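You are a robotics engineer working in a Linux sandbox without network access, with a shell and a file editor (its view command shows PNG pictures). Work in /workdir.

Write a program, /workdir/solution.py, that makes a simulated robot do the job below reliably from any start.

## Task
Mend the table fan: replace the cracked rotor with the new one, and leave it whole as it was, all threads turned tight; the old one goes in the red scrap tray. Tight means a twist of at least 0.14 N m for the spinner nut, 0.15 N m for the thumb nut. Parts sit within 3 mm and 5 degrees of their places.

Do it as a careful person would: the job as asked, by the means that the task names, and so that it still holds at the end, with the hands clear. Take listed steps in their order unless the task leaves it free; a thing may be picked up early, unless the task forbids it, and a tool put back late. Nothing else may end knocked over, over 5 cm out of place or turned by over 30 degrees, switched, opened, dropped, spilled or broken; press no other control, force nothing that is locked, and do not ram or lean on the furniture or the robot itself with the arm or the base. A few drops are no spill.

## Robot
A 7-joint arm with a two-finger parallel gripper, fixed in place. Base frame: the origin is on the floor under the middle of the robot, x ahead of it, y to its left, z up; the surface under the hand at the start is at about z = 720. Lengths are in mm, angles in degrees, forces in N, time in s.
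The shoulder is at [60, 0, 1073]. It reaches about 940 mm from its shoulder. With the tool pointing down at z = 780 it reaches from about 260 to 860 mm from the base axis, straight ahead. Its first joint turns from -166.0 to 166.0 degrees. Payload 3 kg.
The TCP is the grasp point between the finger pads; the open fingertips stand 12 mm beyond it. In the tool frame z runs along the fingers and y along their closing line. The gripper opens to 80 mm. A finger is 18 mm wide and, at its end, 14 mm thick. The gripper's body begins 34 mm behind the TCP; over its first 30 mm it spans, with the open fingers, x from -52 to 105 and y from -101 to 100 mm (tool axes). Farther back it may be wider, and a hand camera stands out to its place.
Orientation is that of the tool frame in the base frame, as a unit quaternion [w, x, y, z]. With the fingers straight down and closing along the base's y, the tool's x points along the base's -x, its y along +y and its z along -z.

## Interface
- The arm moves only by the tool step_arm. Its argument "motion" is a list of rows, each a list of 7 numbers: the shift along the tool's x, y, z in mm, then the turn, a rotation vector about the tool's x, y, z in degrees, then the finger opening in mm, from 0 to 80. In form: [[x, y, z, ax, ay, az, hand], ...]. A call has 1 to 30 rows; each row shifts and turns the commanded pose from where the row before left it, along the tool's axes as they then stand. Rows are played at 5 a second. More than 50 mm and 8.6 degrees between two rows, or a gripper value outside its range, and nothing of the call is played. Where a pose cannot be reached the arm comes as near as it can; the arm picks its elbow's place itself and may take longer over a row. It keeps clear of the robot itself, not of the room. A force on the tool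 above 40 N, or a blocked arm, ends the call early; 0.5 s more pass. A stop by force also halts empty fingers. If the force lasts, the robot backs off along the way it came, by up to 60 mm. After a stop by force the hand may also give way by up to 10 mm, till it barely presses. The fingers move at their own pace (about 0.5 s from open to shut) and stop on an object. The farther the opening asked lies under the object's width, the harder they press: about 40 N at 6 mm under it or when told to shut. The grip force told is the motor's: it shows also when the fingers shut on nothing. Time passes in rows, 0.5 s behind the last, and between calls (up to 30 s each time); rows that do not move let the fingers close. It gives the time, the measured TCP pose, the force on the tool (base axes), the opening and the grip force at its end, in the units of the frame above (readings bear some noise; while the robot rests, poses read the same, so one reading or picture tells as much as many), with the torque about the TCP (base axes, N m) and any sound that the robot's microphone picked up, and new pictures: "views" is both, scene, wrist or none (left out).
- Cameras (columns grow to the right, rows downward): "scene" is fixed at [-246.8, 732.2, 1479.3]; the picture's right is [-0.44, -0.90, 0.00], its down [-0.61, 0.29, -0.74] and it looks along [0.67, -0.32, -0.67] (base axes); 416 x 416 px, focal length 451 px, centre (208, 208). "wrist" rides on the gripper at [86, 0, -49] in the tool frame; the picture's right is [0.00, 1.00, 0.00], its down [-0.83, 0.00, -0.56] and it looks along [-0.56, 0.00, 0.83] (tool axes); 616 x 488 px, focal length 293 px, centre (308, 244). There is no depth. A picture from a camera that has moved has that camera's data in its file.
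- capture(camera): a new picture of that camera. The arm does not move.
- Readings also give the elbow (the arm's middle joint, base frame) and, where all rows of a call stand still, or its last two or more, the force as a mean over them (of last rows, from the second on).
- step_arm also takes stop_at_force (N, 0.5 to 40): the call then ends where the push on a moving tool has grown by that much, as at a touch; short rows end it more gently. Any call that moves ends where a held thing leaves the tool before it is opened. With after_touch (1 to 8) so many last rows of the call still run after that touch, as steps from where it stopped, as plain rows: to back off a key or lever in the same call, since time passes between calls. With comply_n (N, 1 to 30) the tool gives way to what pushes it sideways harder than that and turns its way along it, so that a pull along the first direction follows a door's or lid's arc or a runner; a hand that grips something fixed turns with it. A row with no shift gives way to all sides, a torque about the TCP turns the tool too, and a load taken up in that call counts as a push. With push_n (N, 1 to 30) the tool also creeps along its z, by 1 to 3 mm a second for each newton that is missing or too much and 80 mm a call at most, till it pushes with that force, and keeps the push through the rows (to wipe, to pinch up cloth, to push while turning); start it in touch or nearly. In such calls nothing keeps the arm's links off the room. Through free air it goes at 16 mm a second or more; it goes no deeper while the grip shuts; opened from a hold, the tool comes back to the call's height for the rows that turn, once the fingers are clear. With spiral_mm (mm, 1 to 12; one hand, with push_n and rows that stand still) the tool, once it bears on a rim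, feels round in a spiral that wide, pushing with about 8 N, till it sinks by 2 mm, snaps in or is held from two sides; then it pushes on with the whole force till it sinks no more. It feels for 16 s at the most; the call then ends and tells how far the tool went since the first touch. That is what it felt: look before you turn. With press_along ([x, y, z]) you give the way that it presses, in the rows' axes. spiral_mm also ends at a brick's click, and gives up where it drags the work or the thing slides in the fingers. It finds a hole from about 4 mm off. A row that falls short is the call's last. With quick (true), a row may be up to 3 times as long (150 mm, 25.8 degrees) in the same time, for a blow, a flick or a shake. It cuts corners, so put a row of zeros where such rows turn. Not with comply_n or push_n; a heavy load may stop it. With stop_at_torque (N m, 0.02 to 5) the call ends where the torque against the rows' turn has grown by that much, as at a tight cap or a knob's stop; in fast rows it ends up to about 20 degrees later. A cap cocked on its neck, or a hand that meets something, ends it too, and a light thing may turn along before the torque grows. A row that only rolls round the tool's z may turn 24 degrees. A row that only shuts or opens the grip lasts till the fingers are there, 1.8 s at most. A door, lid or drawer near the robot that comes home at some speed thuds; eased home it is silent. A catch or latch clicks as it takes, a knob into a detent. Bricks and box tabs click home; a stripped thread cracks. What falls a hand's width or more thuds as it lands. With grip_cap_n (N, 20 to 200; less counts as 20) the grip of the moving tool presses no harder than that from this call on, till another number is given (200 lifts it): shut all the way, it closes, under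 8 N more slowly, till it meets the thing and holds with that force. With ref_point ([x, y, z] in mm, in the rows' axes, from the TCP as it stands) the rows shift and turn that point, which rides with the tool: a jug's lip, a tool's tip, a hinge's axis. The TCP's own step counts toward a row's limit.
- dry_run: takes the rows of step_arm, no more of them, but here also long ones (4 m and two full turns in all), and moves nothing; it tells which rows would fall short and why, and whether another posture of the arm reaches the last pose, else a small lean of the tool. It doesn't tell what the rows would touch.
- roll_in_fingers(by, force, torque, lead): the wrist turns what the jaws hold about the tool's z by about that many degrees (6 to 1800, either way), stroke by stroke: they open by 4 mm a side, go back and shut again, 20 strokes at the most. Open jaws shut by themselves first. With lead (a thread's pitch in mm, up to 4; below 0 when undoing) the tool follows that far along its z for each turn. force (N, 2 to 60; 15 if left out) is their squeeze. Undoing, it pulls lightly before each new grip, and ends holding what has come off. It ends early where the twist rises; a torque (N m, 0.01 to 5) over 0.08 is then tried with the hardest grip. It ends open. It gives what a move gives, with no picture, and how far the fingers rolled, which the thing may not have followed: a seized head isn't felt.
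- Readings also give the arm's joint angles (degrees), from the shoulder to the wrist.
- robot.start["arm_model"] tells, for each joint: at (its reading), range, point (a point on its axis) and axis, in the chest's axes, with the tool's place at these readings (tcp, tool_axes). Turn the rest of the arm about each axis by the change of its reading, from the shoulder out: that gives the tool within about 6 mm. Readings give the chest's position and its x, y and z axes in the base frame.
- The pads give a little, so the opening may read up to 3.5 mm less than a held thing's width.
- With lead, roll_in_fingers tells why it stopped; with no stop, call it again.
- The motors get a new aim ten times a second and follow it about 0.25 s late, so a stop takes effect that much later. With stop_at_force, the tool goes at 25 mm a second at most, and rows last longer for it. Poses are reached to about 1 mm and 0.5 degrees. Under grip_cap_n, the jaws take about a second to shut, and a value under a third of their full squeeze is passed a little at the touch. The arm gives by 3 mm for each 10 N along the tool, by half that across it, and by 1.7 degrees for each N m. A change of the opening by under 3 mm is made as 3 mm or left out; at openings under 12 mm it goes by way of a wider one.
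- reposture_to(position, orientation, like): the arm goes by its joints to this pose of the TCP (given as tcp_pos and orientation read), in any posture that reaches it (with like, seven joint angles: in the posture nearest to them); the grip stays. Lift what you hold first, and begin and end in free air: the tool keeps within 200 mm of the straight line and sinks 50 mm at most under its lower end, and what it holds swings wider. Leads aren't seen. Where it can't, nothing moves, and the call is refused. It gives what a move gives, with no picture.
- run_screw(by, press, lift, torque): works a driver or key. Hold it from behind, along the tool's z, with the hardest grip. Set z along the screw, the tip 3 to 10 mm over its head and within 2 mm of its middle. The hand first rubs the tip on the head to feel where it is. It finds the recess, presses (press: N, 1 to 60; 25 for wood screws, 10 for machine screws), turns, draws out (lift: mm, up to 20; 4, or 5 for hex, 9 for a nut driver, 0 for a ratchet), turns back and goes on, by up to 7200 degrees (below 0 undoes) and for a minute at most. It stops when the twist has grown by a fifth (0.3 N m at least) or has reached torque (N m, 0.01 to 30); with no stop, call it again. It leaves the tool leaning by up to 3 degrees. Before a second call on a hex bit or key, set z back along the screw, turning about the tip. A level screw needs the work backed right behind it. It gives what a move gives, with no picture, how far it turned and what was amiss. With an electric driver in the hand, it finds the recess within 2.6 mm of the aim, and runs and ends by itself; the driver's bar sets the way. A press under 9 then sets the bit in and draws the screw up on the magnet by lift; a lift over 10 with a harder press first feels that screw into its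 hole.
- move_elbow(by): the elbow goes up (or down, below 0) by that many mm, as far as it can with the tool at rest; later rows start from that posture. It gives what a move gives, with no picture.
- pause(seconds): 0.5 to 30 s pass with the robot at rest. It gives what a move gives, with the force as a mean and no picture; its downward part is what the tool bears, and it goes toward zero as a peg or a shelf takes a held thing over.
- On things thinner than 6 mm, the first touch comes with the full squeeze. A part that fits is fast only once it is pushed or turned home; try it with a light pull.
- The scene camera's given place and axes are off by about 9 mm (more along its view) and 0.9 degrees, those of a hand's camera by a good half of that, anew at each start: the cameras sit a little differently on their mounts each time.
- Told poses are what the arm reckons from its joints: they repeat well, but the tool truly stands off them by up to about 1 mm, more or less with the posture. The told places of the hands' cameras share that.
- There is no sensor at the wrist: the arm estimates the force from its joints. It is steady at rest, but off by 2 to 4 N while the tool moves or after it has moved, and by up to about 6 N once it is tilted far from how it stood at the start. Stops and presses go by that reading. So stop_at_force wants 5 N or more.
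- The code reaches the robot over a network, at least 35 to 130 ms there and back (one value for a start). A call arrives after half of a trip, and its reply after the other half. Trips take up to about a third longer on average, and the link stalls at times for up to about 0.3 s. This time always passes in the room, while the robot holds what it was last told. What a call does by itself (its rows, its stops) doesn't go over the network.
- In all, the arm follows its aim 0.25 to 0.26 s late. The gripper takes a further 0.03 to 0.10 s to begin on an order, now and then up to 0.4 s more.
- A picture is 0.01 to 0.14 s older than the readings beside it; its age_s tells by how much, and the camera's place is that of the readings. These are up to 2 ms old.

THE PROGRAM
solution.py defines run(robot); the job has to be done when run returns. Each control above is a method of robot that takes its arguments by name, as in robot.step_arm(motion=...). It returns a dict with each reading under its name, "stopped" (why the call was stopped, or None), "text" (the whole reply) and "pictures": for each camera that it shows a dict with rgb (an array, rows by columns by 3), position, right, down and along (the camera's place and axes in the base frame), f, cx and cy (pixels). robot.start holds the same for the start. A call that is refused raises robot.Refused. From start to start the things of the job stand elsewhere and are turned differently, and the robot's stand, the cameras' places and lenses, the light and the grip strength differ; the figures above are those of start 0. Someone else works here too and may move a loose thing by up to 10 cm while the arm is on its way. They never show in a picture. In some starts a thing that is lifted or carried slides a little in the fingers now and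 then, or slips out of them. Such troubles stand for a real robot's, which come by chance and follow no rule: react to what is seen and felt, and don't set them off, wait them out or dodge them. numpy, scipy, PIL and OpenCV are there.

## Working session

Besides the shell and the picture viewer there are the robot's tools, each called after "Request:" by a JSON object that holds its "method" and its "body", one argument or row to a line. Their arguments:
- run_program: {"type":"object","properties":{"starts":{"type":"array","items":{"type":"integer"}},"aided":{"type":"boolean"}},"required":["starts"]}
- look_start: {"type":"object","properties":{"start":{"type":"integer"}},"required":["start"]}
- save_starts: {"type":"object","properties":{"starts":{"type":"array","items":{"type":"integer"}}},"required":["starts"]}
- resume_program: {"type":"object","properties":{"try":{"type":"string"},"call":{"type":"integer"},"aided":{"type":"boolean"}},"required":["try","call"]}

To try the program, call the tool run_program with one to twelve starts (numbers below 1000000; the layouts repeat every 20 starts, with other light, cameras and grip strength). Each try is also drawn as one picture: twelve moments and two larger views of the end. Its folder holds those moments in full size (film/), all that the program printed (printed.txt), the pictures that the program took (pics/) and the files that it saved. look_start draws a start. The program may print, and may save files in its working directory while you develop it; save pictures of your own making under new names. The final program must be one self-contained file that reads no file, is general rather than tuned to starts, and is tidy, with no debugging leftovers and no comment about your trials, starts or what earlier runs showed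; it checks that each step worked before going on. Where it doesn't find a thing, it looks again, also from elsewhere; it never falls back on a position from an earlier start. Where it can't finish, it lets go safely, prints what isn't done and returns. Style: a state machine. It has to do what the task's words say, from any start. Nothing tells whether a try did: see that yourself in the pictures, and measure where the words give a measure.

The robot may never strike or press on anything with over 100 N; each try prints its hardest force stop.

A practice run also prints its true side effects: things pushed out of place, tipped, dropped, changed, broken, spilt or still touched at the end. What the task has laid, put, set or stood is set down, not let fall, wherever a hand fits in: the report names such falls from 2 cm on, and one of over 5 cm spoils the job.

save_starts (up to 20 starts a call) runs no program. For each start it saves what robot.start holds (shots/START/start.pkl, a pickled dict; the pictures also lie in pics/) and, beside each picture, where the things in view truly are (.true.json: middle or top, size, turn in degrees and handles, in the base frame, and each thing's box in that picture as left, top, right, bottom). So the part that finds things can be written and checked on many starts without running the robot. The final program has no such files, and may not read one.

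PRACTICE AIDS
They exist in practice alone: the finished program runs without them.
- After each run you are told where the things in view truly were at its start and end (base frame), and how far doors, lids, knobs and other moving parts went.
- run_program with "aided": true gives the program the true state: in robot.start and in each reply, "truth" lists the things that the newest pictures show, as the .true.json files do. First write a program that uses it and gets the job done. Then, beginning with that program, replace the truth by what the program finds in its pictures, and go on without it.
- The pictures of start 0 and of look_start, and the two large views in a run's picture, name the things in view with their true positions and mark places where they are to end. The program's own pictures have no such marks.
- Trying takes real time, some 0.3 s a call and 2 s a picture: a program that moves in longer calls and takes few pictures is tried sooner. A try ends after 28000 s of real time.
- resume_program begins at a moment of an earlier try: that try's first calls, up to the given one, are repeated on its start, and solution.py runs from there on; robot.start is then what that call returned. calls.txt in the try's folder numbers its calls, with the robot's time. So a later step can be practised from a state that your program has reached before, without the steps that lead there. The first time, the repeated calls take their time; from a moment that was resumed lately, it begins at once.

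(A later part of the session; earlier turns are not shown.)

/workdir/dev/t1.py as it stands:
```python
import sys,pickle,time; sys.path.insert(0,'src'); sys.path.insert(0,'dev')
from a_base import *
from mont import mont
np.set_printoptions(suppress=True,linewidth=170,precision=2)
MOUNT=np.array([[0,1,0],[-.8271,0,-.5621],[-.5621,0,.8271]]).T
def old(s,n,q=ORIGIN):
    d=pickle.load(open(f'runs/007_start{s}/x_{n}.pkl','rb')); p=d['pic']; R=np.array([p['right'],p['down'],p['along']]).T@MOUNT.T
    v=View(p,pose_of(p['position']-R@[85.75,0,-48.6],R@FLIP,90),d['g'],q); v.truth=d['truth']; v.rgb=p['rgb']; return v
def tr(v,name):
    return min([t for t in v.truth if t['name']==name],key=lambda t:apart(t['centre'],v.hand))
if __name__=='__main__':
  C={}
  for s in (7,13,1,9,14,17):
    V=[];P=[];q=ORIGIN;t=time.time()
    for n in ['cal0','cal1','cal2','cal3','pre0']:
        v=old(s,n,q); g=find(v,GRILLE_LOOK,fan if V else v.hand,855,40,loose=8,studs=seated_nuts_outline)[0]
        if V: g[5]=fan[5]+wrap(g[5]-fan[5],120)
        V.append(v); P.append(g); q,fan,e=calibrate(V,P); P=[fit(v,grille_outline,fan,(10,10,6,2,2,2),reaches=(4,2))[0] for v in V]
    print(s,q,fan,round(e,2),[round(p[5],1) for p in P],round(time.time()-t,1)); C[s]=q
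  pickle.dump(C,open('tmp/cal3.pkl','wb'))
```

```bash
cd /workdir && cat src/b_arm.py src/c_table.py
```

```text
# ----------------------------------------------------------------------- arm

def mid_roll(place):
    """The hand's yaw over a place when the wrist is in the middle of its travel."""
    return bearing(place) + 45.0


def leaning(pose):
    """The pose, leant back toward the robot where it is too far to be reached upright."""
    lean = max(0.0, (apart(pose, SHOULDER) - EASY_REACH - 15) / 3.6)
    return pose + np.r_[0, 0, 0, lean * np.cross(radial(bearing(pose)), UP)[:2], 0]


def still(opening):
    return [[0, 0, 0, 0, 0, 0, opening]]


def roll(angle, opening, sink=0.0, step=24.0):
    """Rows that roll the hand, clockwise from above for a positive angle."""
    count = int(np.ceil(abs(angle) / step))
    return [[0, 0, sink / count, 0, 0, angle / count, opening]] * count


class Arm:
    """The robot, moved by poses of its hand."""

    def __init__(self, robot):
        self.robot = robot
        self.mount = ORIGIN
        self.opening = 80.0
        self.carried_width = None
        self.read(robot.start)

    def read(self, reply):
        w, x, y, z = reply["orientation"]
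        place = np.array(reply["tcp_pos"], float)
        axes = Rotation.from_quat([x, y, z, w]).as_matrix() @ FLIP
        self.pose = pose_of(place, axes, bearing(place) - reply["joint angles"][6])
        self.width, self.stopped = reply["gripper_width"], reply["stopped"]
        self.twist = reply["wrist_torque"][2]
        if self.carried_width and abs(self.width - self.carried_width) > 5:
            self.carried_width = None
            raise Slipped("the part has slipped out of the fingers")

    def play(self, rows, **options):
        """Play rows; tells whether all of them ran."""
        rows = np.array(rows, float).tolist()
        self.opening = rows[-1][6]
        for first in range(0, len(rows), 30):
            self.reply = self.robot.step_arm(motion=rows[first:first + 30], **options)
            self.read(self.reply)
            if self.stopped:
                return False
        return True

    def look(self):
        self.play(still(self.opening), views="wrist")
        return View(self.reply["pictures"]["wrist"], self.pose, self.width, self.mount)

    def grip(self, opening):
        self.carried_width = None
        self.play(still(opening))

    def move(self, target, step=45.0, **options):
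        way = target - self.pose
        count = int(np.ceil(max(np.linalg.norm(way[:3]) / step, np.linalg.norm(way[3:]) / 8, 1)))
        poses = np.linspace(self.pose, target, count + 1)
        rows = []
        for here, there in zip(poses, poses[1:]):
            tool = axes_of(here) @ FLIP
            swing = Rotation.from_matrix(tool.T @ axes_of(there) @ FLIP).as_rotvec(degrees=True)
            rows.append(np.r_[(there - here)[:3] @ tool, swing, self.opening])
        return self.play(rows, **options)

    def go(self, target):
        """Move through free air."""
        if not self.move(target):
            self.play(still(self.opening))
            raise Trouble(f"the arm did not get there ({self.stopped})")

    def feel(self, target, step=2.0, force=6.0):
        """Move slowly, till a touch; tells whether the way was free."""
        return self.move(target, step, stop_at_force=force)

    def rise(self, z):
        if self.pose[2] < z - 3:
            self.go(raised(self.pose, z - self.pose[2]))

    def travel(self, target, z):
        """Up to the height z, across, and down to the target."""
        z = max(z, target[2])
        if apart(target, self.pose) > 15 or abs(target[5] - self.pose[5]) > 10:
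            self.rise(z)
            self.go(raised(target, z - target[2]))
        if np.linalg.norm(target - self.pose) > 2:
            self.go(target)


# --------------------------------------------------------------------- table

CELL = 5.0
GRID = np.arange(-900.0, 901.0, CELL)
CELLS = np.dstack(np.meshgrid(GRID, GRID)) + SHOULDER
HAND_PRINT = np.array([[x, y, 0] for x in (-52, 0, 52) for y in (-101, -50, 0, 50, 101)]
                      + [[-105, y, 0] for y in (-50, 0, 50)], float)
FINGER_PRINT = np.array([[x, y, 0] for x in (-10, 10) for y in (-45, 45)], float)


def distance_to(mask):
    return CELL * cv2.distanceTransform((~mask).astype(np.uint8), cv2.DIST_L2, 5)


def without_specks(mask, size):
    return cv2.morphologyEx(mask.astype(np.uint8), cv2.MORPH_OPEN, np.ones((size, size), np.uint8)) > 0


def to_tray(tray):
    inside = abs((CELLS - tray[:2]) @ turn(tray[5])[:2, :2])
    return np.linalg.norm(np.maximum(inside - TRAY_SIDE / 2, 0), axis=-1)


def bare_table(views, fan):
    """Cells that some view shows from above as smooth and coloured like the table round the fan."""
    z = fan[2] - RIM_HEIGHT
    shades, smooth = [], []
    for view in views:
        colours, seen = view.from_above(*(SHOULDER[:, None] + GRID), z)
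        shades.append(colours @ np.array([[1, -1, 0], [0, 1, -1], [0.03, 0.04, 0.03]]).T)
        rough = cv2.morphologyEx(colours.mean(-1), cv2.MORPH_GRADIENT, np.ones((3, 3), np.uint8))
        smooth.append(seen & (rough < 0.1) & (apart(CELLS, view.eye) < 1.4 * (view.eye[2] - z)))
    shades, smooth = np.array(shades), np.array(smooth)
    round_fan = abs(apart(CELLS, fan) - 165) < 25
    like = np.linalg.norm(shades - np.median(shades[smooth & round_fan], 0), axis=-1) < 0.12
    bare = np.any([without_specks(patch, 3) for patch in like & smooth], 0)
    _, labels = cv2.connectedComponents(without_specks(bare, 5).astype(np.uint8), connectivity=4)
    return (labels > 0) & (np.bincount(labels.ravel())[labels] > 400)


def least_under(distances, pose, points):
    cells = (points_of(pose, points)[:, :2] - CELLS[0, 0]) / CELL
    return map_coordinates(distances, cells.T[::-1], order=1, mode="nearest").min()


class Table:
    """A map of the table's top, as distances to its edge and to the things on it."""

    def __init__(self, views, fan, tray, rotor):
        bare = bare_table(views, fan)
        top = np.zeros(bare.shape, np.uint8)
        cv2.fillConvexPoly(top, cv2.convexHull(cv2.findNonZero(bare.astype(np.uint8))), 1)
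        known = (apart(CELLS, fan) < FAN_RADIUS + 40) | (apart(CELLS, rotor) < 120) | (to_tray(tray) < 45)
        self.to_edge = distance_to(top == 0)
        self.to_unknown = distance_to(without_specks((self.to_edge > 20) & ~bare & ~known, 7))
        self.mark(fan, tray, [])

    def mark(self, fan, tray, discs):
        """Note where the known things stand now. What is unknown counts as tall."""
        self.to_fan = apart(CELLS, fan) - FAN_RADIUS
        self.to_tall = np.minimum(self.to_unknown, self.to_fan)
        self.to_any = np.min([self.to_tall, to_tray(tray)]
                             + [apart(CELLS, place) - radius for place, radius in discs], 0)

    def spot(self, radius):
        """A place near the fan and the robot, with room for a part of this radius and the hand."""
        reach = apart(CELLS, SHOULDER)
        room = np.min([self.to_tall - 85, self.to_any - max(radius, 40), self.to_edge - 35 - radius / 5,
                       EASY_REACH + 10 - reach, reach - 320], 0)
        if room.max() < -10:
            raise Trouble("there is no room on the table")
        merit = 40 * np.minimum(room, 12) + 10 * np.minimum(room, 30) - self.to_fan - reach / 2
        return CELLS[np.unravel_index(merit.argmax(), merit.shape)]

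    def hand_yaw(self, place, liked, low_print=FINGER_PRINT):
        """A yaw near the liked one that keeps the hand off tall things and low_print off all."""
        def merit(yaw):
            hand = upright(place, 0, yaw)
            gap = min(least_under(self.to_tall, hand, HAND_PRINT), least_under(self.to_any, hand, low_print))
            return min(gap, 25) - abs(yaw - liked) / 20

        middle = mid_roll(place)
        return max([np.clip(liked, middle - 120, middle + 120), *(middle + np.arange(-120, 121, 10))], key=merit)
```

```bash
cd /workdir && cat src/d_job.py
```

```text
# ----------------------------------------------------------------------- job

class Place(Enum):
    FAN = auto()        # in its seat; tight, if it has a thread
    THREAD = auto()     # somewhere along its thread
    LOOSE = auto()      # on the fan, free to be lifted
    HAND = auto()
    TABLE = auto()
    TRAY = auto()
    UNKNOWN = auto()


class State(Enum):
    SURVEY = auto()
    CHOOSE = auto()
    UNSCREW = auto()
    PICK_UP = auto()
    SET_DOWN = auto()
    PUT_ON = auto()
    SCREW_ON = auto()
    TIGHTEN = auto()
    BACK_OFF = auto()
    FIND_FAN = auto()
    SEARCH = auto()
    INSPECT = auto()
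    GIVE_UP = auto()
    DONE = auto()


@dataclass(frozen=True)
class Thread:
    pitch: float
    travel: float       # from the seat up to where the part rests free
    stroke: float       # the widest roll that the fingers have room for
    strokes: int        # between two looks
    grip: float         # the TCP's height over the seat that such a roll needs
    tight: float        # N m


@dataclass(eq=False)
class Part:
    name: str
    look: Look
    seat: np.ndarray    # its pose on the fan
    entry: float        # height over the seat where it is clear of its stud or shaft
    radius: float
    width: float        # between the fingers
    grip: float         # the TCP's height over its underside
    thread: Optional[Thread] = None
    place: Place = Place.FAN
    pose: Optional[np.ndarray] = None
    hand_yaw: float = 45.0


NUT_THREAD = Thread(pitch=1.0, travel=6.0, stroke=96, strokes=3, grip=22.5, tight=0.15)
SPINNER_THREAD = Thread(pitch=1.25, travel=7.0, stroke=240, strokes=1, grip=17.0, tight=0.14)
EYELET_PRINT = 125 * radial(np.array([-5, 5, 115, 125, 235, 245.0]))
CALIBRATION_VIEWS = ((0, 0, 145, -110), (20, 60, 120, -40), (20, -60, 120, 30), (0, 0, 85, 120), (70, 50, 70, 40))
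CLEARANCE = 15.0        # over the tallest thing below, for fast moves
MOST_SETBACKS = 8       # for one errand


class Job:
    """A state machine that works through the errands (part, where it is to go)."""

    def __init__(self, robot):
        self.arm = Arm(robot)
        self.nuts = [Part("thumb nut", NUT_LOOK, upright(STUD_CIRCLE * radial(angle), 4.3, angle),
                          9, 11, 21, 16, NUT_THREAD) for angle in (120.0, 240.0, 0.0)]
        self.grille = Part("grille", GRILLE_LOOK, ORIGIN, 13, 115, 42, 38)
        self.spinner = Part("spinner nut", SPINNER_LOOK, raised(ORIGIN, -9), 11, 16, 31, 17, SPINNER_THREAD)
        self.old_rotor = Part("cracked rotor", OLD_ROTOR_LOOK, raised(ORIGIN, -47), 49, 88, 42, 38)
        self.new_rotor = Part("new rotor", NEW_ROTOR_LOOK, raised(ORIGIN, -47), 49, 88, 42, 38, place=Place.TABLE)
        self.parts = [*self.nuts, self.grille, self.spinner, self.old_rotor, self.new_rotor]
        self.errands = ([(part, Place.TABLE) for part in (*self.nuts, self.grille, self.spinner)]
                        + [(self.old_rotor, Place.TRAY)]
                        + [(part, Place.FAN) for part in (self.new_rotor, self.spinner, self.grille, *self.nuts)])
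        self.fan = self.tray = self.table = self.held = None
        self.rim_z = TABLE_Z + RIM_HEIGHT
        self.blocked = []
        self.setbacks = 0
        self.trouble = None

    def run(self):
        state = State.SURVEY
        while state is not State.DONE:
            try:
                state = getattr(self, state.name.lower())()
            except (Trouble, self.arm.robot.Refused) as trouble:
                self.setbacks, self.trouble = self.setbacks + 1, trouble
                if isinstance(trouble, Slipped):
                    self.part.place, self.part.pose = Place.UNKNOWN, self.arm.pose
                state = State.BACK_OFF if self.setbacks <= MOST_SETBACKS else State.GIVE_UP

    # ------------------------------------------------------------- geometry

    @property
    def part(self):
        return self.errands[0][0]

    @property
    def table_z(self):
        return self.rim_z - RIM_HEIGHT

    @property
    def cruise_z(self):
        """The TCP's height at which the fingers and what they hold clear the fan."""
        below = -self.held[2] + 4 if self.arm.carried_width else 14
        return self.rim_z + FAN_TOP + CLEARANCE + below

    def seat(self, part, rise=0.0):
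        pose = compose(self.fan, part.seat)
        return upright(pose, pose[2] + rise, pose[5])

    def yaw_on_fan(self, part):
        """The hand's yaw at a part's seat. At a nut the fingers close along the rim."""
        seat = self.seat(part)
        if part in self.nuts:
            return nearest(seat[5], mid_roll(seat), 180)
        if part is self.grille:
            return nearest(seat[5] - (self.held[5] if part.place is Place.HAND else 60), mid_roll(seat), 120)
        return mid_roll(seat)

    def hand_for(self, goal, yaw):
        """The hand's pose, at this yaw, that brings the held part to the goal."""
        return compose(np.r_[goal[:5], yaw + self.held[5]], invert(self.held))

    def mark_table(self, apart_from):
        discs = [(part.pose, part.radius) for part in self.parts
                 if part.place is Place.TABLE and part is not apart_from]
        self.table.mark(self.fan, self.tray, discs + self.blocked)
        return discs + self.blocked

    # --------------------------------------------------------------- looking

    def look_out(self, direction):
        """A wide view of the table."""
        self.arm.travel(upright(SHOULDER + 420 * radial(direction)[:2], TABLE_Z + 430, direction), 0)
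        return self.arm.look()

    def look_down_on(self, place, z):
        """A view of a place from the robot's side of it."""
        reach = np.clip(apart(place, SHOULDER) - 30, 340, EASY_REACH - 60)
        over = SHOULDER + reach * radial(bearing(place))[:2]
        self.arm.travel(upright(over, z, bearing(place)), self.cruise_z)
        return self.look()

    def look(self):
        """A view in which the held part's place in the fingers is measured anew."""
        view = self.arm.look()
        if self.arm.carried_width:
            part = self.part
            spread = (0.4, 0.2, 4, 0, 0, 0) if part.thread else (3, 1, 4, 3, 3, 5)
            fits = [fit(view, part.look.outline, raised(self.held, -slide), spread, view.hand, (16, 8, 4, 2))
                    for slide in (0, 5)]
            pose, share = max(fits, key=lambda f: f[1])
            if share > 0.45:
                self.held = pose
            for hull in ROTOR_HULLS if part.look.period else ():
                view.mask(compose(view.hand, self.held), hull)
        return view

    def follow_fan(self):
        """A view in which the fan's pose is measured anew."""
        outline = grille_outline if self.grille.place is Place.FAN else housing_outline
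        least = 0.2 if self.grille.place is Place.HAND else 0.55
        for _ in range(3):
            view = self.look()
            pose, share = fit(view, outline, upright(self.fan, self.rim_z, self.fan[5]), (3, 3, 0.7, 0.25, 0.25, 2))
            if share > least:
                self.fan = pose
                return view
        raise FanLost("the fan is not seen where it was")

    def follow(self, part):
        """Measure the pose of a part that stands near where it was."""
        spread = (4, 4, 0.4, 0, 0, 0 if part.thread else 3)
        for _ in range(2):
            pose, share = fit(self.look(), part.look.outline, part.pose, spread, reaches=(12, 6, 3, 2))
            if share > 0.55:
                part.pose = pose
                return
        part.place = Place.UNKNOWN
        raise Trouble(f"the {part.name} is not seen where it was")

    def rise_on_thread(self, part):
        """How far a threaded part stands over its seat."""
        for _ in range(2):
            view = self.follow_fan()
            pose, share = max((fit(view, part.look.outline, raised(ORIGIN, rise), (0.25, 0.25, 4, 0, 0, 0),
                                   self.seat(part), (6, 3, 2)) for rise in (0, 3, 6)), key=lambda f: f[1])
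            if share > 0.45:
                return pose[2]
        part.place, part.pose = Place.UNKNOWN, self.seat(part)
        raise Trouble(f"the {part.name} is not seen on its thread")

    def seek(self, look, near, z, span):
        """The pose of a thing near a place, looking from two heights."""
        for height in (60, 180):
            found = find(self.look_down_on(near, self.cruise_z + height), look, near, z, span)
            if found:
                return found[0]
        raise Trouble("a thing is not seen anywhere near its place")

    # ---------------------------------------------------------------- threads

    def hover(self, part, yaw, opening):
        """Bring the open fingers over a part on the fan."""
        self.arm.rise(self.cruise_z)
        self.arm.opening = opening
        self.arm.travel(upright(self.seat(part), self.cruise_z, yaw), self.cruise_z)
        view = self.follow_fan()
        self.arm.travel(upright(self.seat(part), self.cruise_z, yaw), self.cruise_z)
        return view

    def straddle(self, part, height, turned):
        """Put the open fingers to either side of a threaded part."""
        yaw = self.yaw_on_fan(part) + turned
        if apart(self.arm.pose, self.seat(part)) > 5 or self.arm.pose[2] > self.seat(part, 45)[2]:
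            self.hover(part, yaw, part.width + 8)
        target = upright(self.seat(part), self.seat(part, height)[2], yaw)
        for _ in range(2):
            off = target - self.arm.pose
            if np.linalg.norm(off[:3]) < 0.6 and abs(off[5]) < 4:
                break
            if not self.arm.feel(target, 5, 10):
                raise Trouble(f"the fingers met something beside the {part.name}")

    def spin(self, part, way, rise):
        """A few light, quick strokes: on for way 1, off for -1. Tells whether they ran freely."""
        thread, shut, wide = part.thread, part.width - 6, part.width + 8
        angle = way * thread.stroke
        if part.place is not Place.HAND:
            self.straddle(part, max(thread.grip + rise / 3, part.grip + rise), angle / 2)
        self.arm.carried_width, part.place = None, Place.THREAD
        stroke = still(shut) + roll(angle, shut, thread.pitch * angle / 360) + still(wide) + roll(-angle, wide)
        free = self.arm.play(stroke * thread.strokes, **({"stop_at_torque": 0.25} if way > 0 else {}))
        if not free:
            self.arm.grip(wide)
        return free

    def wrench(self, part, way):
        """One short, slow stroke with a deep, hard grip. Gives the twist at its end.

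        The wrist's reading has an offset that stays while the arm rests, so the
        twist is what the reading loses when the fingers open.
        """
        self.straddle(part, part.grip + 2, way * 22)
        self.arm.grip(0)
        if abs(self.arm.width - part.width) > 3.5:
            raise Trouble(f"the fingers did not close on the {part.name}")
        part.place = Place.THREAD
        self.arm.play(roll(way * 44, 0, step=4), stop_at_torque=0.3 if way > 0 else 0.6)
        twist = self.arm.twist
        self.arm.grip(part.width + 8)
        twist -= self.arm.twist
        self.straddle(part, part.thread.grip, 0)
        return twist

    # ----------------------------------------------------------------- states

    def survey(self):
        """Find the fan, calibrate the camera on it, and map the table."""
        first = bearing(self.arm.pose)
        way = 1 if first < 45 else -1
        for offset in (0, 40, -40, 80, -80):
            direction = first + way * offset
            found = find(self.look_out(direction), GRILLE_LOOK, SHOULDER + 580 * radial(direction)[:2],
                         self.rim_z, 280, loose=8, studs=seated_nuts_outline)
            if found:
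                break
        else:
            raise Trouble("the fan is not in sight")
        views = self.calibrate_on(found[0])
        self.arm.rise(self.rim_z + 145)
        wide = [self.look_out(bearing(self.fan) + offset) for offset in (32, 0, -32)]
        self.tray, self.new_rotor.pose = (self.clearest(wide, look) for look in (TRAY_LOOK, NEW_ROTOR_LOOK))
        self.table = Table(views + wide, self.fan, self.tray, self.new_rotor.pose)
        self.setbacks = 0
        return State.CHOOSE

    def calibrate_on(self, fan):
        views, grilles = [], []
        for ahead, aside, height, rolled in CALIBRATION_VIEWS:
            yaw = mid_roll(fan) + rolled
            self.arm.go(upright(fan[:3] + turn(yaw) @ [ahead, aside, 0], self.rim_z + height, yaw))
            for _ in range(2):
                view = self.arm.look()
                found = find(view, GRILLE_LOOK, fan, self.rim_z, 40, loose=8, studs=seated_nuts_outline)
                if found:
                    break
            else:
                raise Trouble("the fan is not seen from above")
            found[0][5] = nearest(found[0][5], fan[5] if views else bearing(fan), 15 if len(views) > 1 else 120)
            views.append(view)
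            self.arm.mount, fan, error = calibrate(views, grilles + found[:1])
            grilles = [fit(v, grille_outline, fan, (10, 10, 6, 2, 2, 2), reaches=(4, 2))[0] for v in views]
        if error > 0.6 or support(views[0], seated_nuts_outline, fan) < 0.4:
            self.arm.mount = ORIGIN
            raise Trouble("the views of the fan do not agree")
        self.fan, self.rim_z = fan, fan[2]
        return views

    def clearest(self, views, look):
        """The pose of a thing on the table, from the view that shows most of it."""
        def seen(view, pose):
            edges = Edges(view, look.outline, pose, 2)
            return edges.support(pose) ** 3 * len(edges.weight)

        found = [(view, pose) for view in views for pose in find(view, look, self.fan, self.table_z, 480, 0.7)]
        if not found:
            raise Trouble("the tray or the new rotor is not in sight")
        return max(found, key=lambda f: seen(*f))[1]

    def choose(self):
        """The next step, from where the errand's part is now."""
        if self.table is None:
            return State.SURVEY
        if self.errands and self.part.place is self.errands[0][1]:
            self.errands.pop(0)
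            self.setbacks = 0
        if not self.errands:
            return State.INSPECT
        part, goal = self.errands[0]
        if part.place is Place.UNKNOWN:
            return State.SEARCH
        if part.place is Place.HAND:
            return State.PUT_ON if goal is Place.FAN else State.SET_DOWN
        if part.thread and part.place in (Place.FAN, Place.THREAD):
            return State.SCREW_ON if goal is Place.FAN else State.UNSCREW
        return State.PICK_UP

    def unscrew(self):
        part, thread = self.part, self.part.thread
        bout = thread.pitch * thread.stroke * thread.strokes / 360
        if part.place is Place.FAN:
            self.wrench(part, -1)
        else:
            self.straddle(part, thread.travel + part.grip + 2, 0)
        rises = [self.rise_on_thread(part)]
        while len(rises) < 3 or min(rises[-3:]) < thread.travel - 1.3 * bout:
            if len(rises) > 4 and rises[-1] < min(rises[-5] + bout, thread.travel - 1.3 * bout) or len(rises) > 20:
                part.place = Place.FAN if rises[-1] < 1 else Place.THREAD
                raise Trouble(f"the {part.name} does not come up")
            self.spin(part, -1, rises[-1])
            rises.append(self.rise_on_thread(part))
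        part.place, part.pose = Place.LOOSE, self.seat(part, thread.travel)
        return State.PICK_UP

    def pick_up(self):
        part, arm = self.part, self.arm
        source = part.place
        on_fan = source in (Place.FAN, Place.LOOSE)
        (self.reach_onto_fan if on_fan else self.reach_onto_table)(part)
        arm.grip(0)
        if abs(arm.width - part.width) > 3.5:
            raise Trouble(f"the fingers did not close on the {part.name}")
        guess = relative(arm.pose, part.pose) * [1, 0, 1, 1, 1, 1]
        spread = (0.8, 0.3, 0.5, 0, 0, 0) if part.thread else (3, 1, 3, 2, 2, 3)
        view = arm.look()
        pose, share = fit(view, part.look.outline, guess, spread, view.hand, (12, 6, 3, 2))
        self.held = pose if share > 0.45 else guess
        arm.carried_width, part.place = arm.width, Place.HAND
        if on_fan:
            self.lift_off(part)
        arm.rise(self.cruise_z)
        self.look()
        return State.CHOOSE

    def reach_onto_fan(self, part):
        if part.thread:
            self.straddle(part, part.thread.travel + part.grip, 0)
            part.pose = self.seat(part, part.thread.travel)
            return
        view = self.hover(part, self.yaw_on_fan(part), part.width + 16)
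        if part.place is Place.FAN:
            part.pose = self.seat(part)
        if part.look.period:
            found = find(view, part.look, part.pose, part.pose[2], 10, loose=3)
            if not found:
                raise Trouble(f"the {part.name} is not seen on the shaft")
            part.pose = found[0]
        if not self.arm.feel(upright(part.pose, part.pose[2] + part.grip, self.arm.pose[5]), 5, 10):
            raise Trouble(f"the fingers met something beside the {part.name}")
        self.follow(part)

    def reach_onto_table(self, part):
        def grip_pose(height):
            return leaning(upright(part.pose, part.pose[2] + height, yaw))

        arm = self.arm
        self.mark_table(part)
        far = apart(part.pose, SHOULDER) > EASY_REACH + 25
        yaw = bearing(part.pose) if far else self.table.hand_yaw(part.pose, part.hand_yaw)
        arm.rise(self.cruise_z)
        arm.opening = part.width + 18
        arm.travel(grip_pose(self.cruise_z - part.pose[2]), self.cruise_z)
        self.follow(part)
        arm.go(grip_pose(70))
        self.follow(part)
        if not arm.feel(grip_pose(part.grip), 5, 10):
            raise Trouble(f"the fingers met something beside the {part.name}")
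        self.follow(part)
        if apart(grip_pose(part.grip), arm.pose) > 1.2:
            arm.feel(grip_pose(part.grip), 5, 10)

    def lift_off(self, part):
        """Lift a part off its stud or shaft; put it back if the fan would come along."""
        arm, start = self.arm, self.arm.pose
        free = arm.feel(raised(start, 5), 1.5, 7)
        if free and part.thread:
            outline = grille_outline if part in self.nuts else housing_outline
            fan, share = fit(arm.look(), outline, self.fan, (4, 4, 5, 2, 2, 2), reaches=(12, 6, 3, 2))
            free = share > 0.55 and compose(fan, part.seat)[2] < self.seat(part, 2.5)[2]
        if free and arm.feel(raised(start, part.entry + 6), 5, 10):
            return
        arm.feel(start)
        arm.grip(part.width + 8)
        part.place = Place.THREAD if part.thread else Place.FAN
        raise Trouble(f"the {part.name} does not come off")

    def set_down(self):
        """Stand the held part on the table or in the tray."""
        (part, goal), arm = self.errands[0], self.arm
        spot, yaw = self.spot_in_tray() if goal is Place.TRAY else self.spot_on_table(part)
        arm.travel(self.hand_for(raised(spot, self.cruise_z + self.held[2] - spot[2]), yaw), self.cruise_z)
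        arm.go(self.hand_for(raised(spot, 55), yaw))
        view = self.look()
        if goal is Place.TRAY and fit(view, tray_outline, self.tray, (2, 2, 0.5, 0, 0, 1))[1] < 0.55:
            raise Trouble("the tray has moved")
        arm.feel(self.hand_for(raised(spot, 7), yaw), 5, 8)
        for _ in range(2):
            arm.feel(self.hand_for(raised(spot, -5), yaw))
            self.look()
            pose = compose(arm.pose, self.held)
            if pose[2] < spot[2] + 3 + part.radius * np.radians(tilt_of(spot)):
                break
        else:
            self.blocked.append((spot, 20))
            raise Trouble(f"the {part.name} met something on its way down")
        arm.grip(part.width + 14)
        part.place, part.hand_yaw = goal, yaw
        part.pose = upright(pose, np.clip(pose[2], spot[2] - 1, spot[2] + 1), pose[5])
        arm.rise(spot[2] + 90)
        self.follow(part)
        return State.CHOOSE

    def spot_on_table(self, part):
        discs = self.mark_table(part)
        if part in self.nuts and self.grille.place is Place.FAN:
            kept_free = self.table.spot(self.grille.radius), self.grille.radius
            self.table.mark(self.fan, self.tray, discs + [kept_free])
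        spot = upright(self.table.spot(part.radius), self.table_z)
        low_print = points_of(self.held, EYELET_PRINT) if part is self.grille else FINGER_PRINT
        return spot, self.table.hand_yaw(spot, self.arm.pose[5], low_print)

    def spot_in_tray(self):
        self.tray = self.seek(TRAY_LOOK, self.tray, self.table_z, 130)
        inward = np.clip(apart(self.tray, SHOULDER) - EASY_REACH, 0, 8) * radial(bearing(self.tray))
        spot = upright(self.tray[:3] - inward, self.table_z + TRAY_FLOOR)
        self.table.mark(self.fan, self.tray, [])
        return leaning(spot), self.table.hand_yaw(spot, bearing(spot))

    def put_on(self):
        """Lower the held part over its studs or shaft."""
        def aim(rise):
            turned = part.thread.stroke / 2 if part.thread else 0
            return self.hand_for(self.seat(part, rise), self.yaw_on_fan(part) + turned)

        def gap():
            self.follow_fan()
            return compose(arm.pose, self.held)[2] - self.seat(part, rest)[2]

        part, arm = self.part, self.arm
        rest = part.thread.travel if part.thread else 0
        high = self.cruise_z + self.held[2] - self.seat(part)[2]
        arm.travel(aim(high), self.cruise_z)
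        self.follow_fan()
        arm.travel(aim(high), self.cruise_z)
        above = part.entry + (12 if part is self.grille else 6)
        if not arm.feel(aim(above), 5, 8):
            raise Trouble(f"the {part.name} met something over the fan")
        for _ in range(5):
            self.follow_fan()
            off = aim(above) - arm.pose
            if np.hypot(*off[:2]) < 0.35 and (part is not self.grille or abs(off[5]) < 0.2):
                break
            arm.feel(aim(above))
        arm.feel(aim(rest - 2), 1.5 if part.thread else 2, 6)
        if gap() > 1.3:
            arm.feel(aim(rest - 2), 1.5, 6)
            if gap() > 1.3:
                arm.play(still(0) * 2, push_n=6, spiral_mm=3)
                arm.feel(raised(arm.pose, -2 - max(gap(), 0)), 2, 6)
                if gap() > 1.5:
                    raise Trouble(f"the {part.name} does not go down")
        if part.thread:
            return State.SCREW_ON
        arm.grip(part.width + 16)
        part.place, part.pose = Place.UNKNOWN, compose(arm.pose, self.held)
        arm.rise(self.cruise_z)
        if not self.locate_on_fan(part) or part.place is not Place.FAN:
            raise Trouble(f"the {part.name} is not in its seat")
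        return State.CHOOSE

    def screw_on(self):
        part, thread = self.part, self.part.thread
        if part.place is not Place.HAND:
            self.straddle(part, thread.travel + part.grip + 2, thread.stroke / 2)
        rises = [thread.travel if part.place is Place.HAND else self.rise_on_thread(part)]
        while True:
            free = self.spin(part, 1, rises[-1])
            rises.append(self.rise_on_thread(part))
            if rises[-1] < (0.4 if free else 1.2) or max(rises[-3:]) < 1.2:
                return State.TIGHTEN
            if len(rises) > 5 and rises[-1] > rises[-6] - 0.8:
                part.place = Place.LOOSE if rises[-1] > thread.travel - 1 else Place.THREAD
                raise Trouble(f"the {part.name} does not go down its thread")

    def tighten(self):
        part, twists = self.part, []
        for _ in range(10):
            twists.append(self.wrench(part, 1))
            rise = self.rise_on_thread(part)
            firm = [twist for twist in twists if twist > part.thread.tight + 0.02]
            if rise < 1.5 and (len(firm) > 2 or len(firm) > 1 and max(firm) > part.thread.tight + 0.07):
                part.place = Place.FAN
                return State.CHOOSE
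        raise Trouble(f"the {part.name} does not come tight")

    def back_off(self):
        """Let go of what is not carried, and go up."""
        arm = self.arm
        if not arm.carried_width and arm.opening < arm.width + 2 and self.errands:
            arm.grip(self.part.width + 8)
        if arm.pose[2] < self.cruise_z - 3:
            arm.feel(raised(arm.pose, min(25, self.cruise_z - arm.pose[2])), 5, 15)
            arm.rise(self.cruise_z)
        return State.FIND_FAN if isinstance(self.trouble, FanLost) else State.CHOOSE

    def find_fan(self):
        look = GRILLE_LOOK if self.grille.place is Place.FAN else HOUSING_LOOK
        fan = self.seek(look, self.fan, self.rim_z, 130)
        self.fan = np.r_[fan[:5], nearest(fan[5], self.fan[5], 120)]
        return State.CHOOSE

    def locate_on_fan(self, part):
        """Look whether a part lies on or over its seat, and note how."""
        view = self.arm.look()
        seat = self.seat(part)
        if part.thread:
            spread, tries = (1, 1, 3, 0, 0, 0), [raised(seat, rise) for rise in (0, 3, 6)]
            fits = [fit(view, part.look.outline, pose, spread) for pose in tries]
        else:
            tries = [rough for rise in (0, part.entry) for rough in scan(view, part.look, seat, seat[2] + rise, 10)[:1]]
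            fits = [refine(view, part.look, rough, loose=8) for rough in tries]
            fits.append(fit(view, part.look.outline, np.r_[seat[:5], part.pose[5]], (2, 2, 4, 2, 2, 2)))
        pose, share = max(fits, key=lambda f: f[1], default=(None, 0))
        if share < 0.6 or apart(pose, seat) > 12:
            return False
        seated = apart(pose, seat) < 2.5 and abs(pose[2] - seat[2]) < 1.8 and tilt_of(pose) < 1.5
        part.pose = pose
        part.place = Place.THREAD if part.thread else Place.FAN if seated else Place.LOOSE
        return True

    def search(self):
        """Look for a part that is not where it was: on the fan, on the table, in the tray."""
        part = self.part
        self.arm.opening = 60.0
        last = part.pose
        if apart(last, self.seat(part)) < 40:
            self.arm.travel(upright(self.seat(part), self.cruise_z, self.yaw_on_fan(part)), self.cruise_z)
            if self.locate_on_fan(part):
                return State.CHOOSE
        others = [other.pose for other in self.parts if other.place is Place.TABLE and other.thread]
        for offset in ((0, 0), (0, 130), (0, -130), (-130, 0), (130, 0), (0, 260), (0, -260)):
            near = last[:2] + turn(bearing(last))[:2, :2] @ offset
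            view = self.look_down_on(near, self.cruise_z + (0 if part.thread else 60))
            for pose in find(view, part.look, near, self.table_z, 150, loose=1 if part.thread else 4):
                if all(apart(pose, other) > 12 for other in others):
                    in_tray = abs((pose - self.tray)[:3] @ turn(self.tray[5]))[:2].max() < TRAY_SIDE / 2 - part.radius + 10
                    part.place = Place.TRAY if in_tray and part is self.old_rotor else Place.TABLE
                    part.pose = upright(pose, pose[2], nearest(pose[5], last[5], 120 if part is self.grille else 360))
                    if part.place is Place.TRAY or self.errands[0][1] is not Place.TRAY:
                        return State.CHOOSE
                    return State.PICK_UP
        raise Trouble(f"the {part.name} is not in sight")

    def inspect(self):
        """A last look at the closed fan, with the hand clear of it."""
        self.arm.rise(self.cruise_z)
        self.arm.opening = 80.0
        self.arm.travel(upright(self.fan, self.rim_z + 170, bearing(self.fan)), self.cruise_z)
        if support(self.follow_fan(), seated_nuts_outline, self.fan) < 0.4:
            raise Trouble("the thumb nuts are not seen in their seats")
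        print("The fan has its new rotor and is closed tight; the cracked rotor lies in the tray.")
        return State.DONE

    def give_up(self):
        """Set down what is held, leave the hand clear, and tell what is left."""
        reason, left = self.trouble, list(self.errands)
        for step in (self.back_off, self.put_aside, self.back_off):
            with suppress(Trouble, self.arm.robot.Refused):
                step()
        print(f"Stopped, because {reason}. Not done:")
        for part, goal in left:
            print(f"- the {part.name} is still to go to the {goal.name.lower()}")
        return State.DONE

    def put_aside(self):
        if self.arm.carried_width:
            self.errands[0] = self.part, Place.TABLE
            self.set_down()


def run(robot):
    Job(robot).run()
```

```bash
cd /workdir && cat dev/hook.py && ls runs/ && ls runs/009_start7 | head -20 && ls runs/009_start7/pics | wc -l && cat dev/t4.py && head -c 1500 runs/009_start7/calls.txt
```

```text
# ---- dev hook
import pickle as _pk, time as _time, traceback as _tb
np.set_printoptions(suppress=True, precision=1, linewidth=250, floatmode='fixed')
_L = open('log.txt', 'w'); _T0 = _time.time(); _J = [None]; _N = [0]; _PIC = [0]
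def _log(*a): print(*a, file=_L, flush=True)
_NAMES = {'grille': 'front grille'}
def _truth(reply, name, near):
    T = [t for t in reply.get('truth') or [] if t['name'] == _NAMES.get(name, name)]
    if not T: return ''
    t = min(T, key=lambda t: apart(t['centre'], near)); c = t.get('handles', [t['centre']])[0]
    return f"T({c[0]:.0f} {c[1]:.0f} b{t['foot_top_z'][0]:.0f} y{t['yaw']:.0f} t{t['tilt']})"
_play = Arm.play
def _hplay(self, rows, **kw):
    try: return _play(self, rows, **kw)
    finally:
        r = getattr(self, 'reply', None); J = _J[0]; _N[0] += (len(rows) + 29) // 30
        if r is not None:
            tr = _truth(r, J.part.name, self.pose) if J.errands else ''
            snd = [l for l in r['text'].split('\n') if 'sound' in l or 'heard' in l]
            if 'views' in kw:
                _PIC[0] += 1
                _pk.dump(dict(pic={k: v for k, v in r['pictures']['wrist'].items() if k != 'rgb'}, hand=self.pose, width=self.width, mount=self.mount, truth=r.get('truth'), fan=J.fan, held=J.held if self.carried_width else None), open(f'v{_PIC[0]:03d}.pkl', 'wb'))
            _log(f"  #{_N[0]} {r['time_s']:.0f}s", f"LOOK{_PIC[0]}" if 'views' in kw else f"{len(rows)}r{'/'.join(k.split('_')[-1][0] for k in kw)}", self.pose, 'F', np.array(r['wrist_force']), f"Tz{self.twist} w{self.width} ff{r['finger_force']}", tr, ('STOP ' + self.stopped[:75]) if self.stopped else '', *snd)
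Arm.play = _hplay
_fit = fit
def fit(view, outline, guess, spread, frame=ORIGIN, reaches=(8, 4, 2)):
    import sys
    p, q = _fit(view, outline, guess, spread, frame, reaches); f = sys._getframe(1)
    while f.f_code.co_name.startswith('<'): f = f.f_back
    if f.f_code.co_name not in ('refine', 'calibrate_on'): _log(f"      fit {f.f_code.co_name} {getattr(outline, '__name__', '')[:-8]}", p, f"{q:.2f}")
    return p, q
_find = find
def find(view, look, *a, **k):
    r = _find(view, look, *a, **k); _log('      find', look.cue, [(p, round(float(support(view, look.outline, p)), 2)) for p in r[:3]]); return r
def _wrap(name):
    f = getattr(Job, name)
    def g(self, *a, **k):
        _J[0] = self
        if name.upper() in State.__members__: _log(f"{name.upper()} #{_N[0]} rt{_time.time() - _T0:.0f}", *((self.part.name, self.part.place.name, '>', self.errands[0][1].name) if self.errands else ()))
        try: r = f(self, *a, **k)
        except Trouble as e:
            if name.upper() in State.__members__: _log(f"!! {name}: {type(e).__name__} {e}"); print(f"#{_N[0]} {name}: {e}")
            raise
        except Exception: _log('!! ' + _tb.format_exc()); raise
        if name in ('wrench', 'rise_on_thread'): _log(f"    = {name} {r:.2f}")
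        if name == 'calibrate_on': _log('    = mount', self.arm.mount, self.fan)
        return r
    setattr(Job, name, g)
for _n in [s.name.lower() for s in State if s is not State.DONE] + ['wrench', 'rise_on_thread', 'calibrate_on']: _wrap(_n)
002_start7
003_start7
004_start7
005_start7
006_start1
006_start13
006_start7
007_start1
007_start13
007_start14
007_start17
007_start7
007_start9
008_start0
008_start1
008_start11
008_start12
008_start16
008_start18
008_start19
008_start2
008_start3
008_start4
008_start6
008_start8
009_start1
009_start13
009_start16
009_start2
009_start7
009_start9
calls.txt
film
film.png
log.txt
pics
printed.txt
solution.py
v001.pkl
v002.pkl
v003.pkl
v004.pkl
v005.pkl
v006.pkl
v007.pkl
v008.pkl
v009.pkl
v010.pkl
v011.pkl
v012.pkl
v013.pkl
296
from t1 import *
C=pickle.load(open('tmp/cal3.pkl','rb'))
for s in (7,13,1,9,14,17):
    v=old(s,'cal2',C[s]); fan=find(v,GRILLE_LOOK,v.hand,855,40,loose=8,studs=seated_nuts_outline)[0]; z=fan[2]; out=[]
    for n in ['pre0','off0','pre1','off1','pre2','off2','open2','spoff','spon']:
        try: v=old(s,n,C[s])
        except FileNotFoundError: continue
        nut=n[:3] in('pre','off')
        f,q=fit(v,grille_outline if nut else housing_outline,upright(fan,z,fan[5]),(3,3,.7,.25,.25,2))
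        fan=f
        if nut: seat=min([compose(f,upright(114*radial(a),4)) for a in (0.,120.,240.)],key=lambda p:apart(p,v.hand))
        else: seat=compose(f,raised(ORIGIN,-9))
        F=[fit(v,nut_outline if nut else spinner_outline,raised(ORIGIN,r),(.25,.25,4,0,0,0),upright(seat,seat[2]),(6,3,2)) for r in (0,3,6)]
        p,qq=max(F,key=lambda f:f[1]); t=tr(v,'thumb nut' if nut else 'spinner nut')
        out.append(f"{n} fan{q:.2f} rise {p[2]:.1f}/{t['foot_top_z'][0]-(859 if nut else 846):.0f} q{qq:.2f}")
    print(s,' | '.join(out))
1 1.0 s step_arm
2 3.0 s step_arm
3 3.8 s step_arm
4 7.0 s step_arm
5 7.8 s step_arm
6 11.3 s step_arm
7 12.1 s step_arm
8 15.8 s step_arm
9 16.6 s step_arm
10 20.8 s step_arm
11 21.6 s step_arm
12 25.8 s step_arm
13 26.6 s step_arm
14 28.9 s step_arm
15 30.4 s step_arm
16 32.4 s step_arm
17 33.2 s step_arm
18 35.8 s step_arm
19 37.4 s step_arm
20 39.5 s step_arm
21 40.3 s step_arm
22 48.0 s step_arm
23 48.8 s step_arm
24 51.5 s step_arm
25 52.3 s step_arm
26 53.3 s step_arm
27 56.5 s step_arm
28 57.5 s step_arm
29 58.7 s step_arm
30 59.5 s step_arm
31 60.3 s step_arm
32 62.3 s step_arm
33 63.1 s step_arm
34 71.7 s step_arm
35 72.5 s step_arm
36 73.5 s step_arm
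37 74.3 s step_arm
38 83.1 s step_arm
39 83.9 s step_arm
40 85.0 s step_arm
41 93.5 s step_arm
42 94.3 s step_arm
43 95.3 s step_arm
44 96.1 s step_arm
45 103.9 s step_arm
46 104.7 s step_arm
47 105.7 s step_arm
48 114.3 s step_arm
49 115.1 s step_arm
50 116.2 s step_arm
51 117.0 s step_arm
52 125.5 s step_arm
53 126.3 s step_arm
54 127.4 s step_arm
55 128.2 s step_arm
56 136.6 s step_arm
57 137.4 s step_arm
58 138.4 s step_arm
59 147.2 s step_arm
60 148.0 s step_arm
61 149.0 s step_arm
62 149.8 s step_arm
63 158.4 s step_arm
64 159.2 s step_arm
65 161.5 s step_arm
66 162.5 s step_arm
67 163.3 s step_arm
68 164.7 s step_arm
69 165.5 s step_arm
70 166.8 s step_arm
71 167.7 s step_arm
72 168.4 s step_arm
73 170.2 s step_arm
74 171.6 s step_arm
75 172.4 s step_arm
76 175.2 s step_arm
77 177.1 s step_arm
78 177.9 s step_ar
```

```bash
cd /workdir && grep -n -E "STATE|TROUBLE|state|trouble" runs/009_start7/log.txt | head -120
```

```text
(no output)
```

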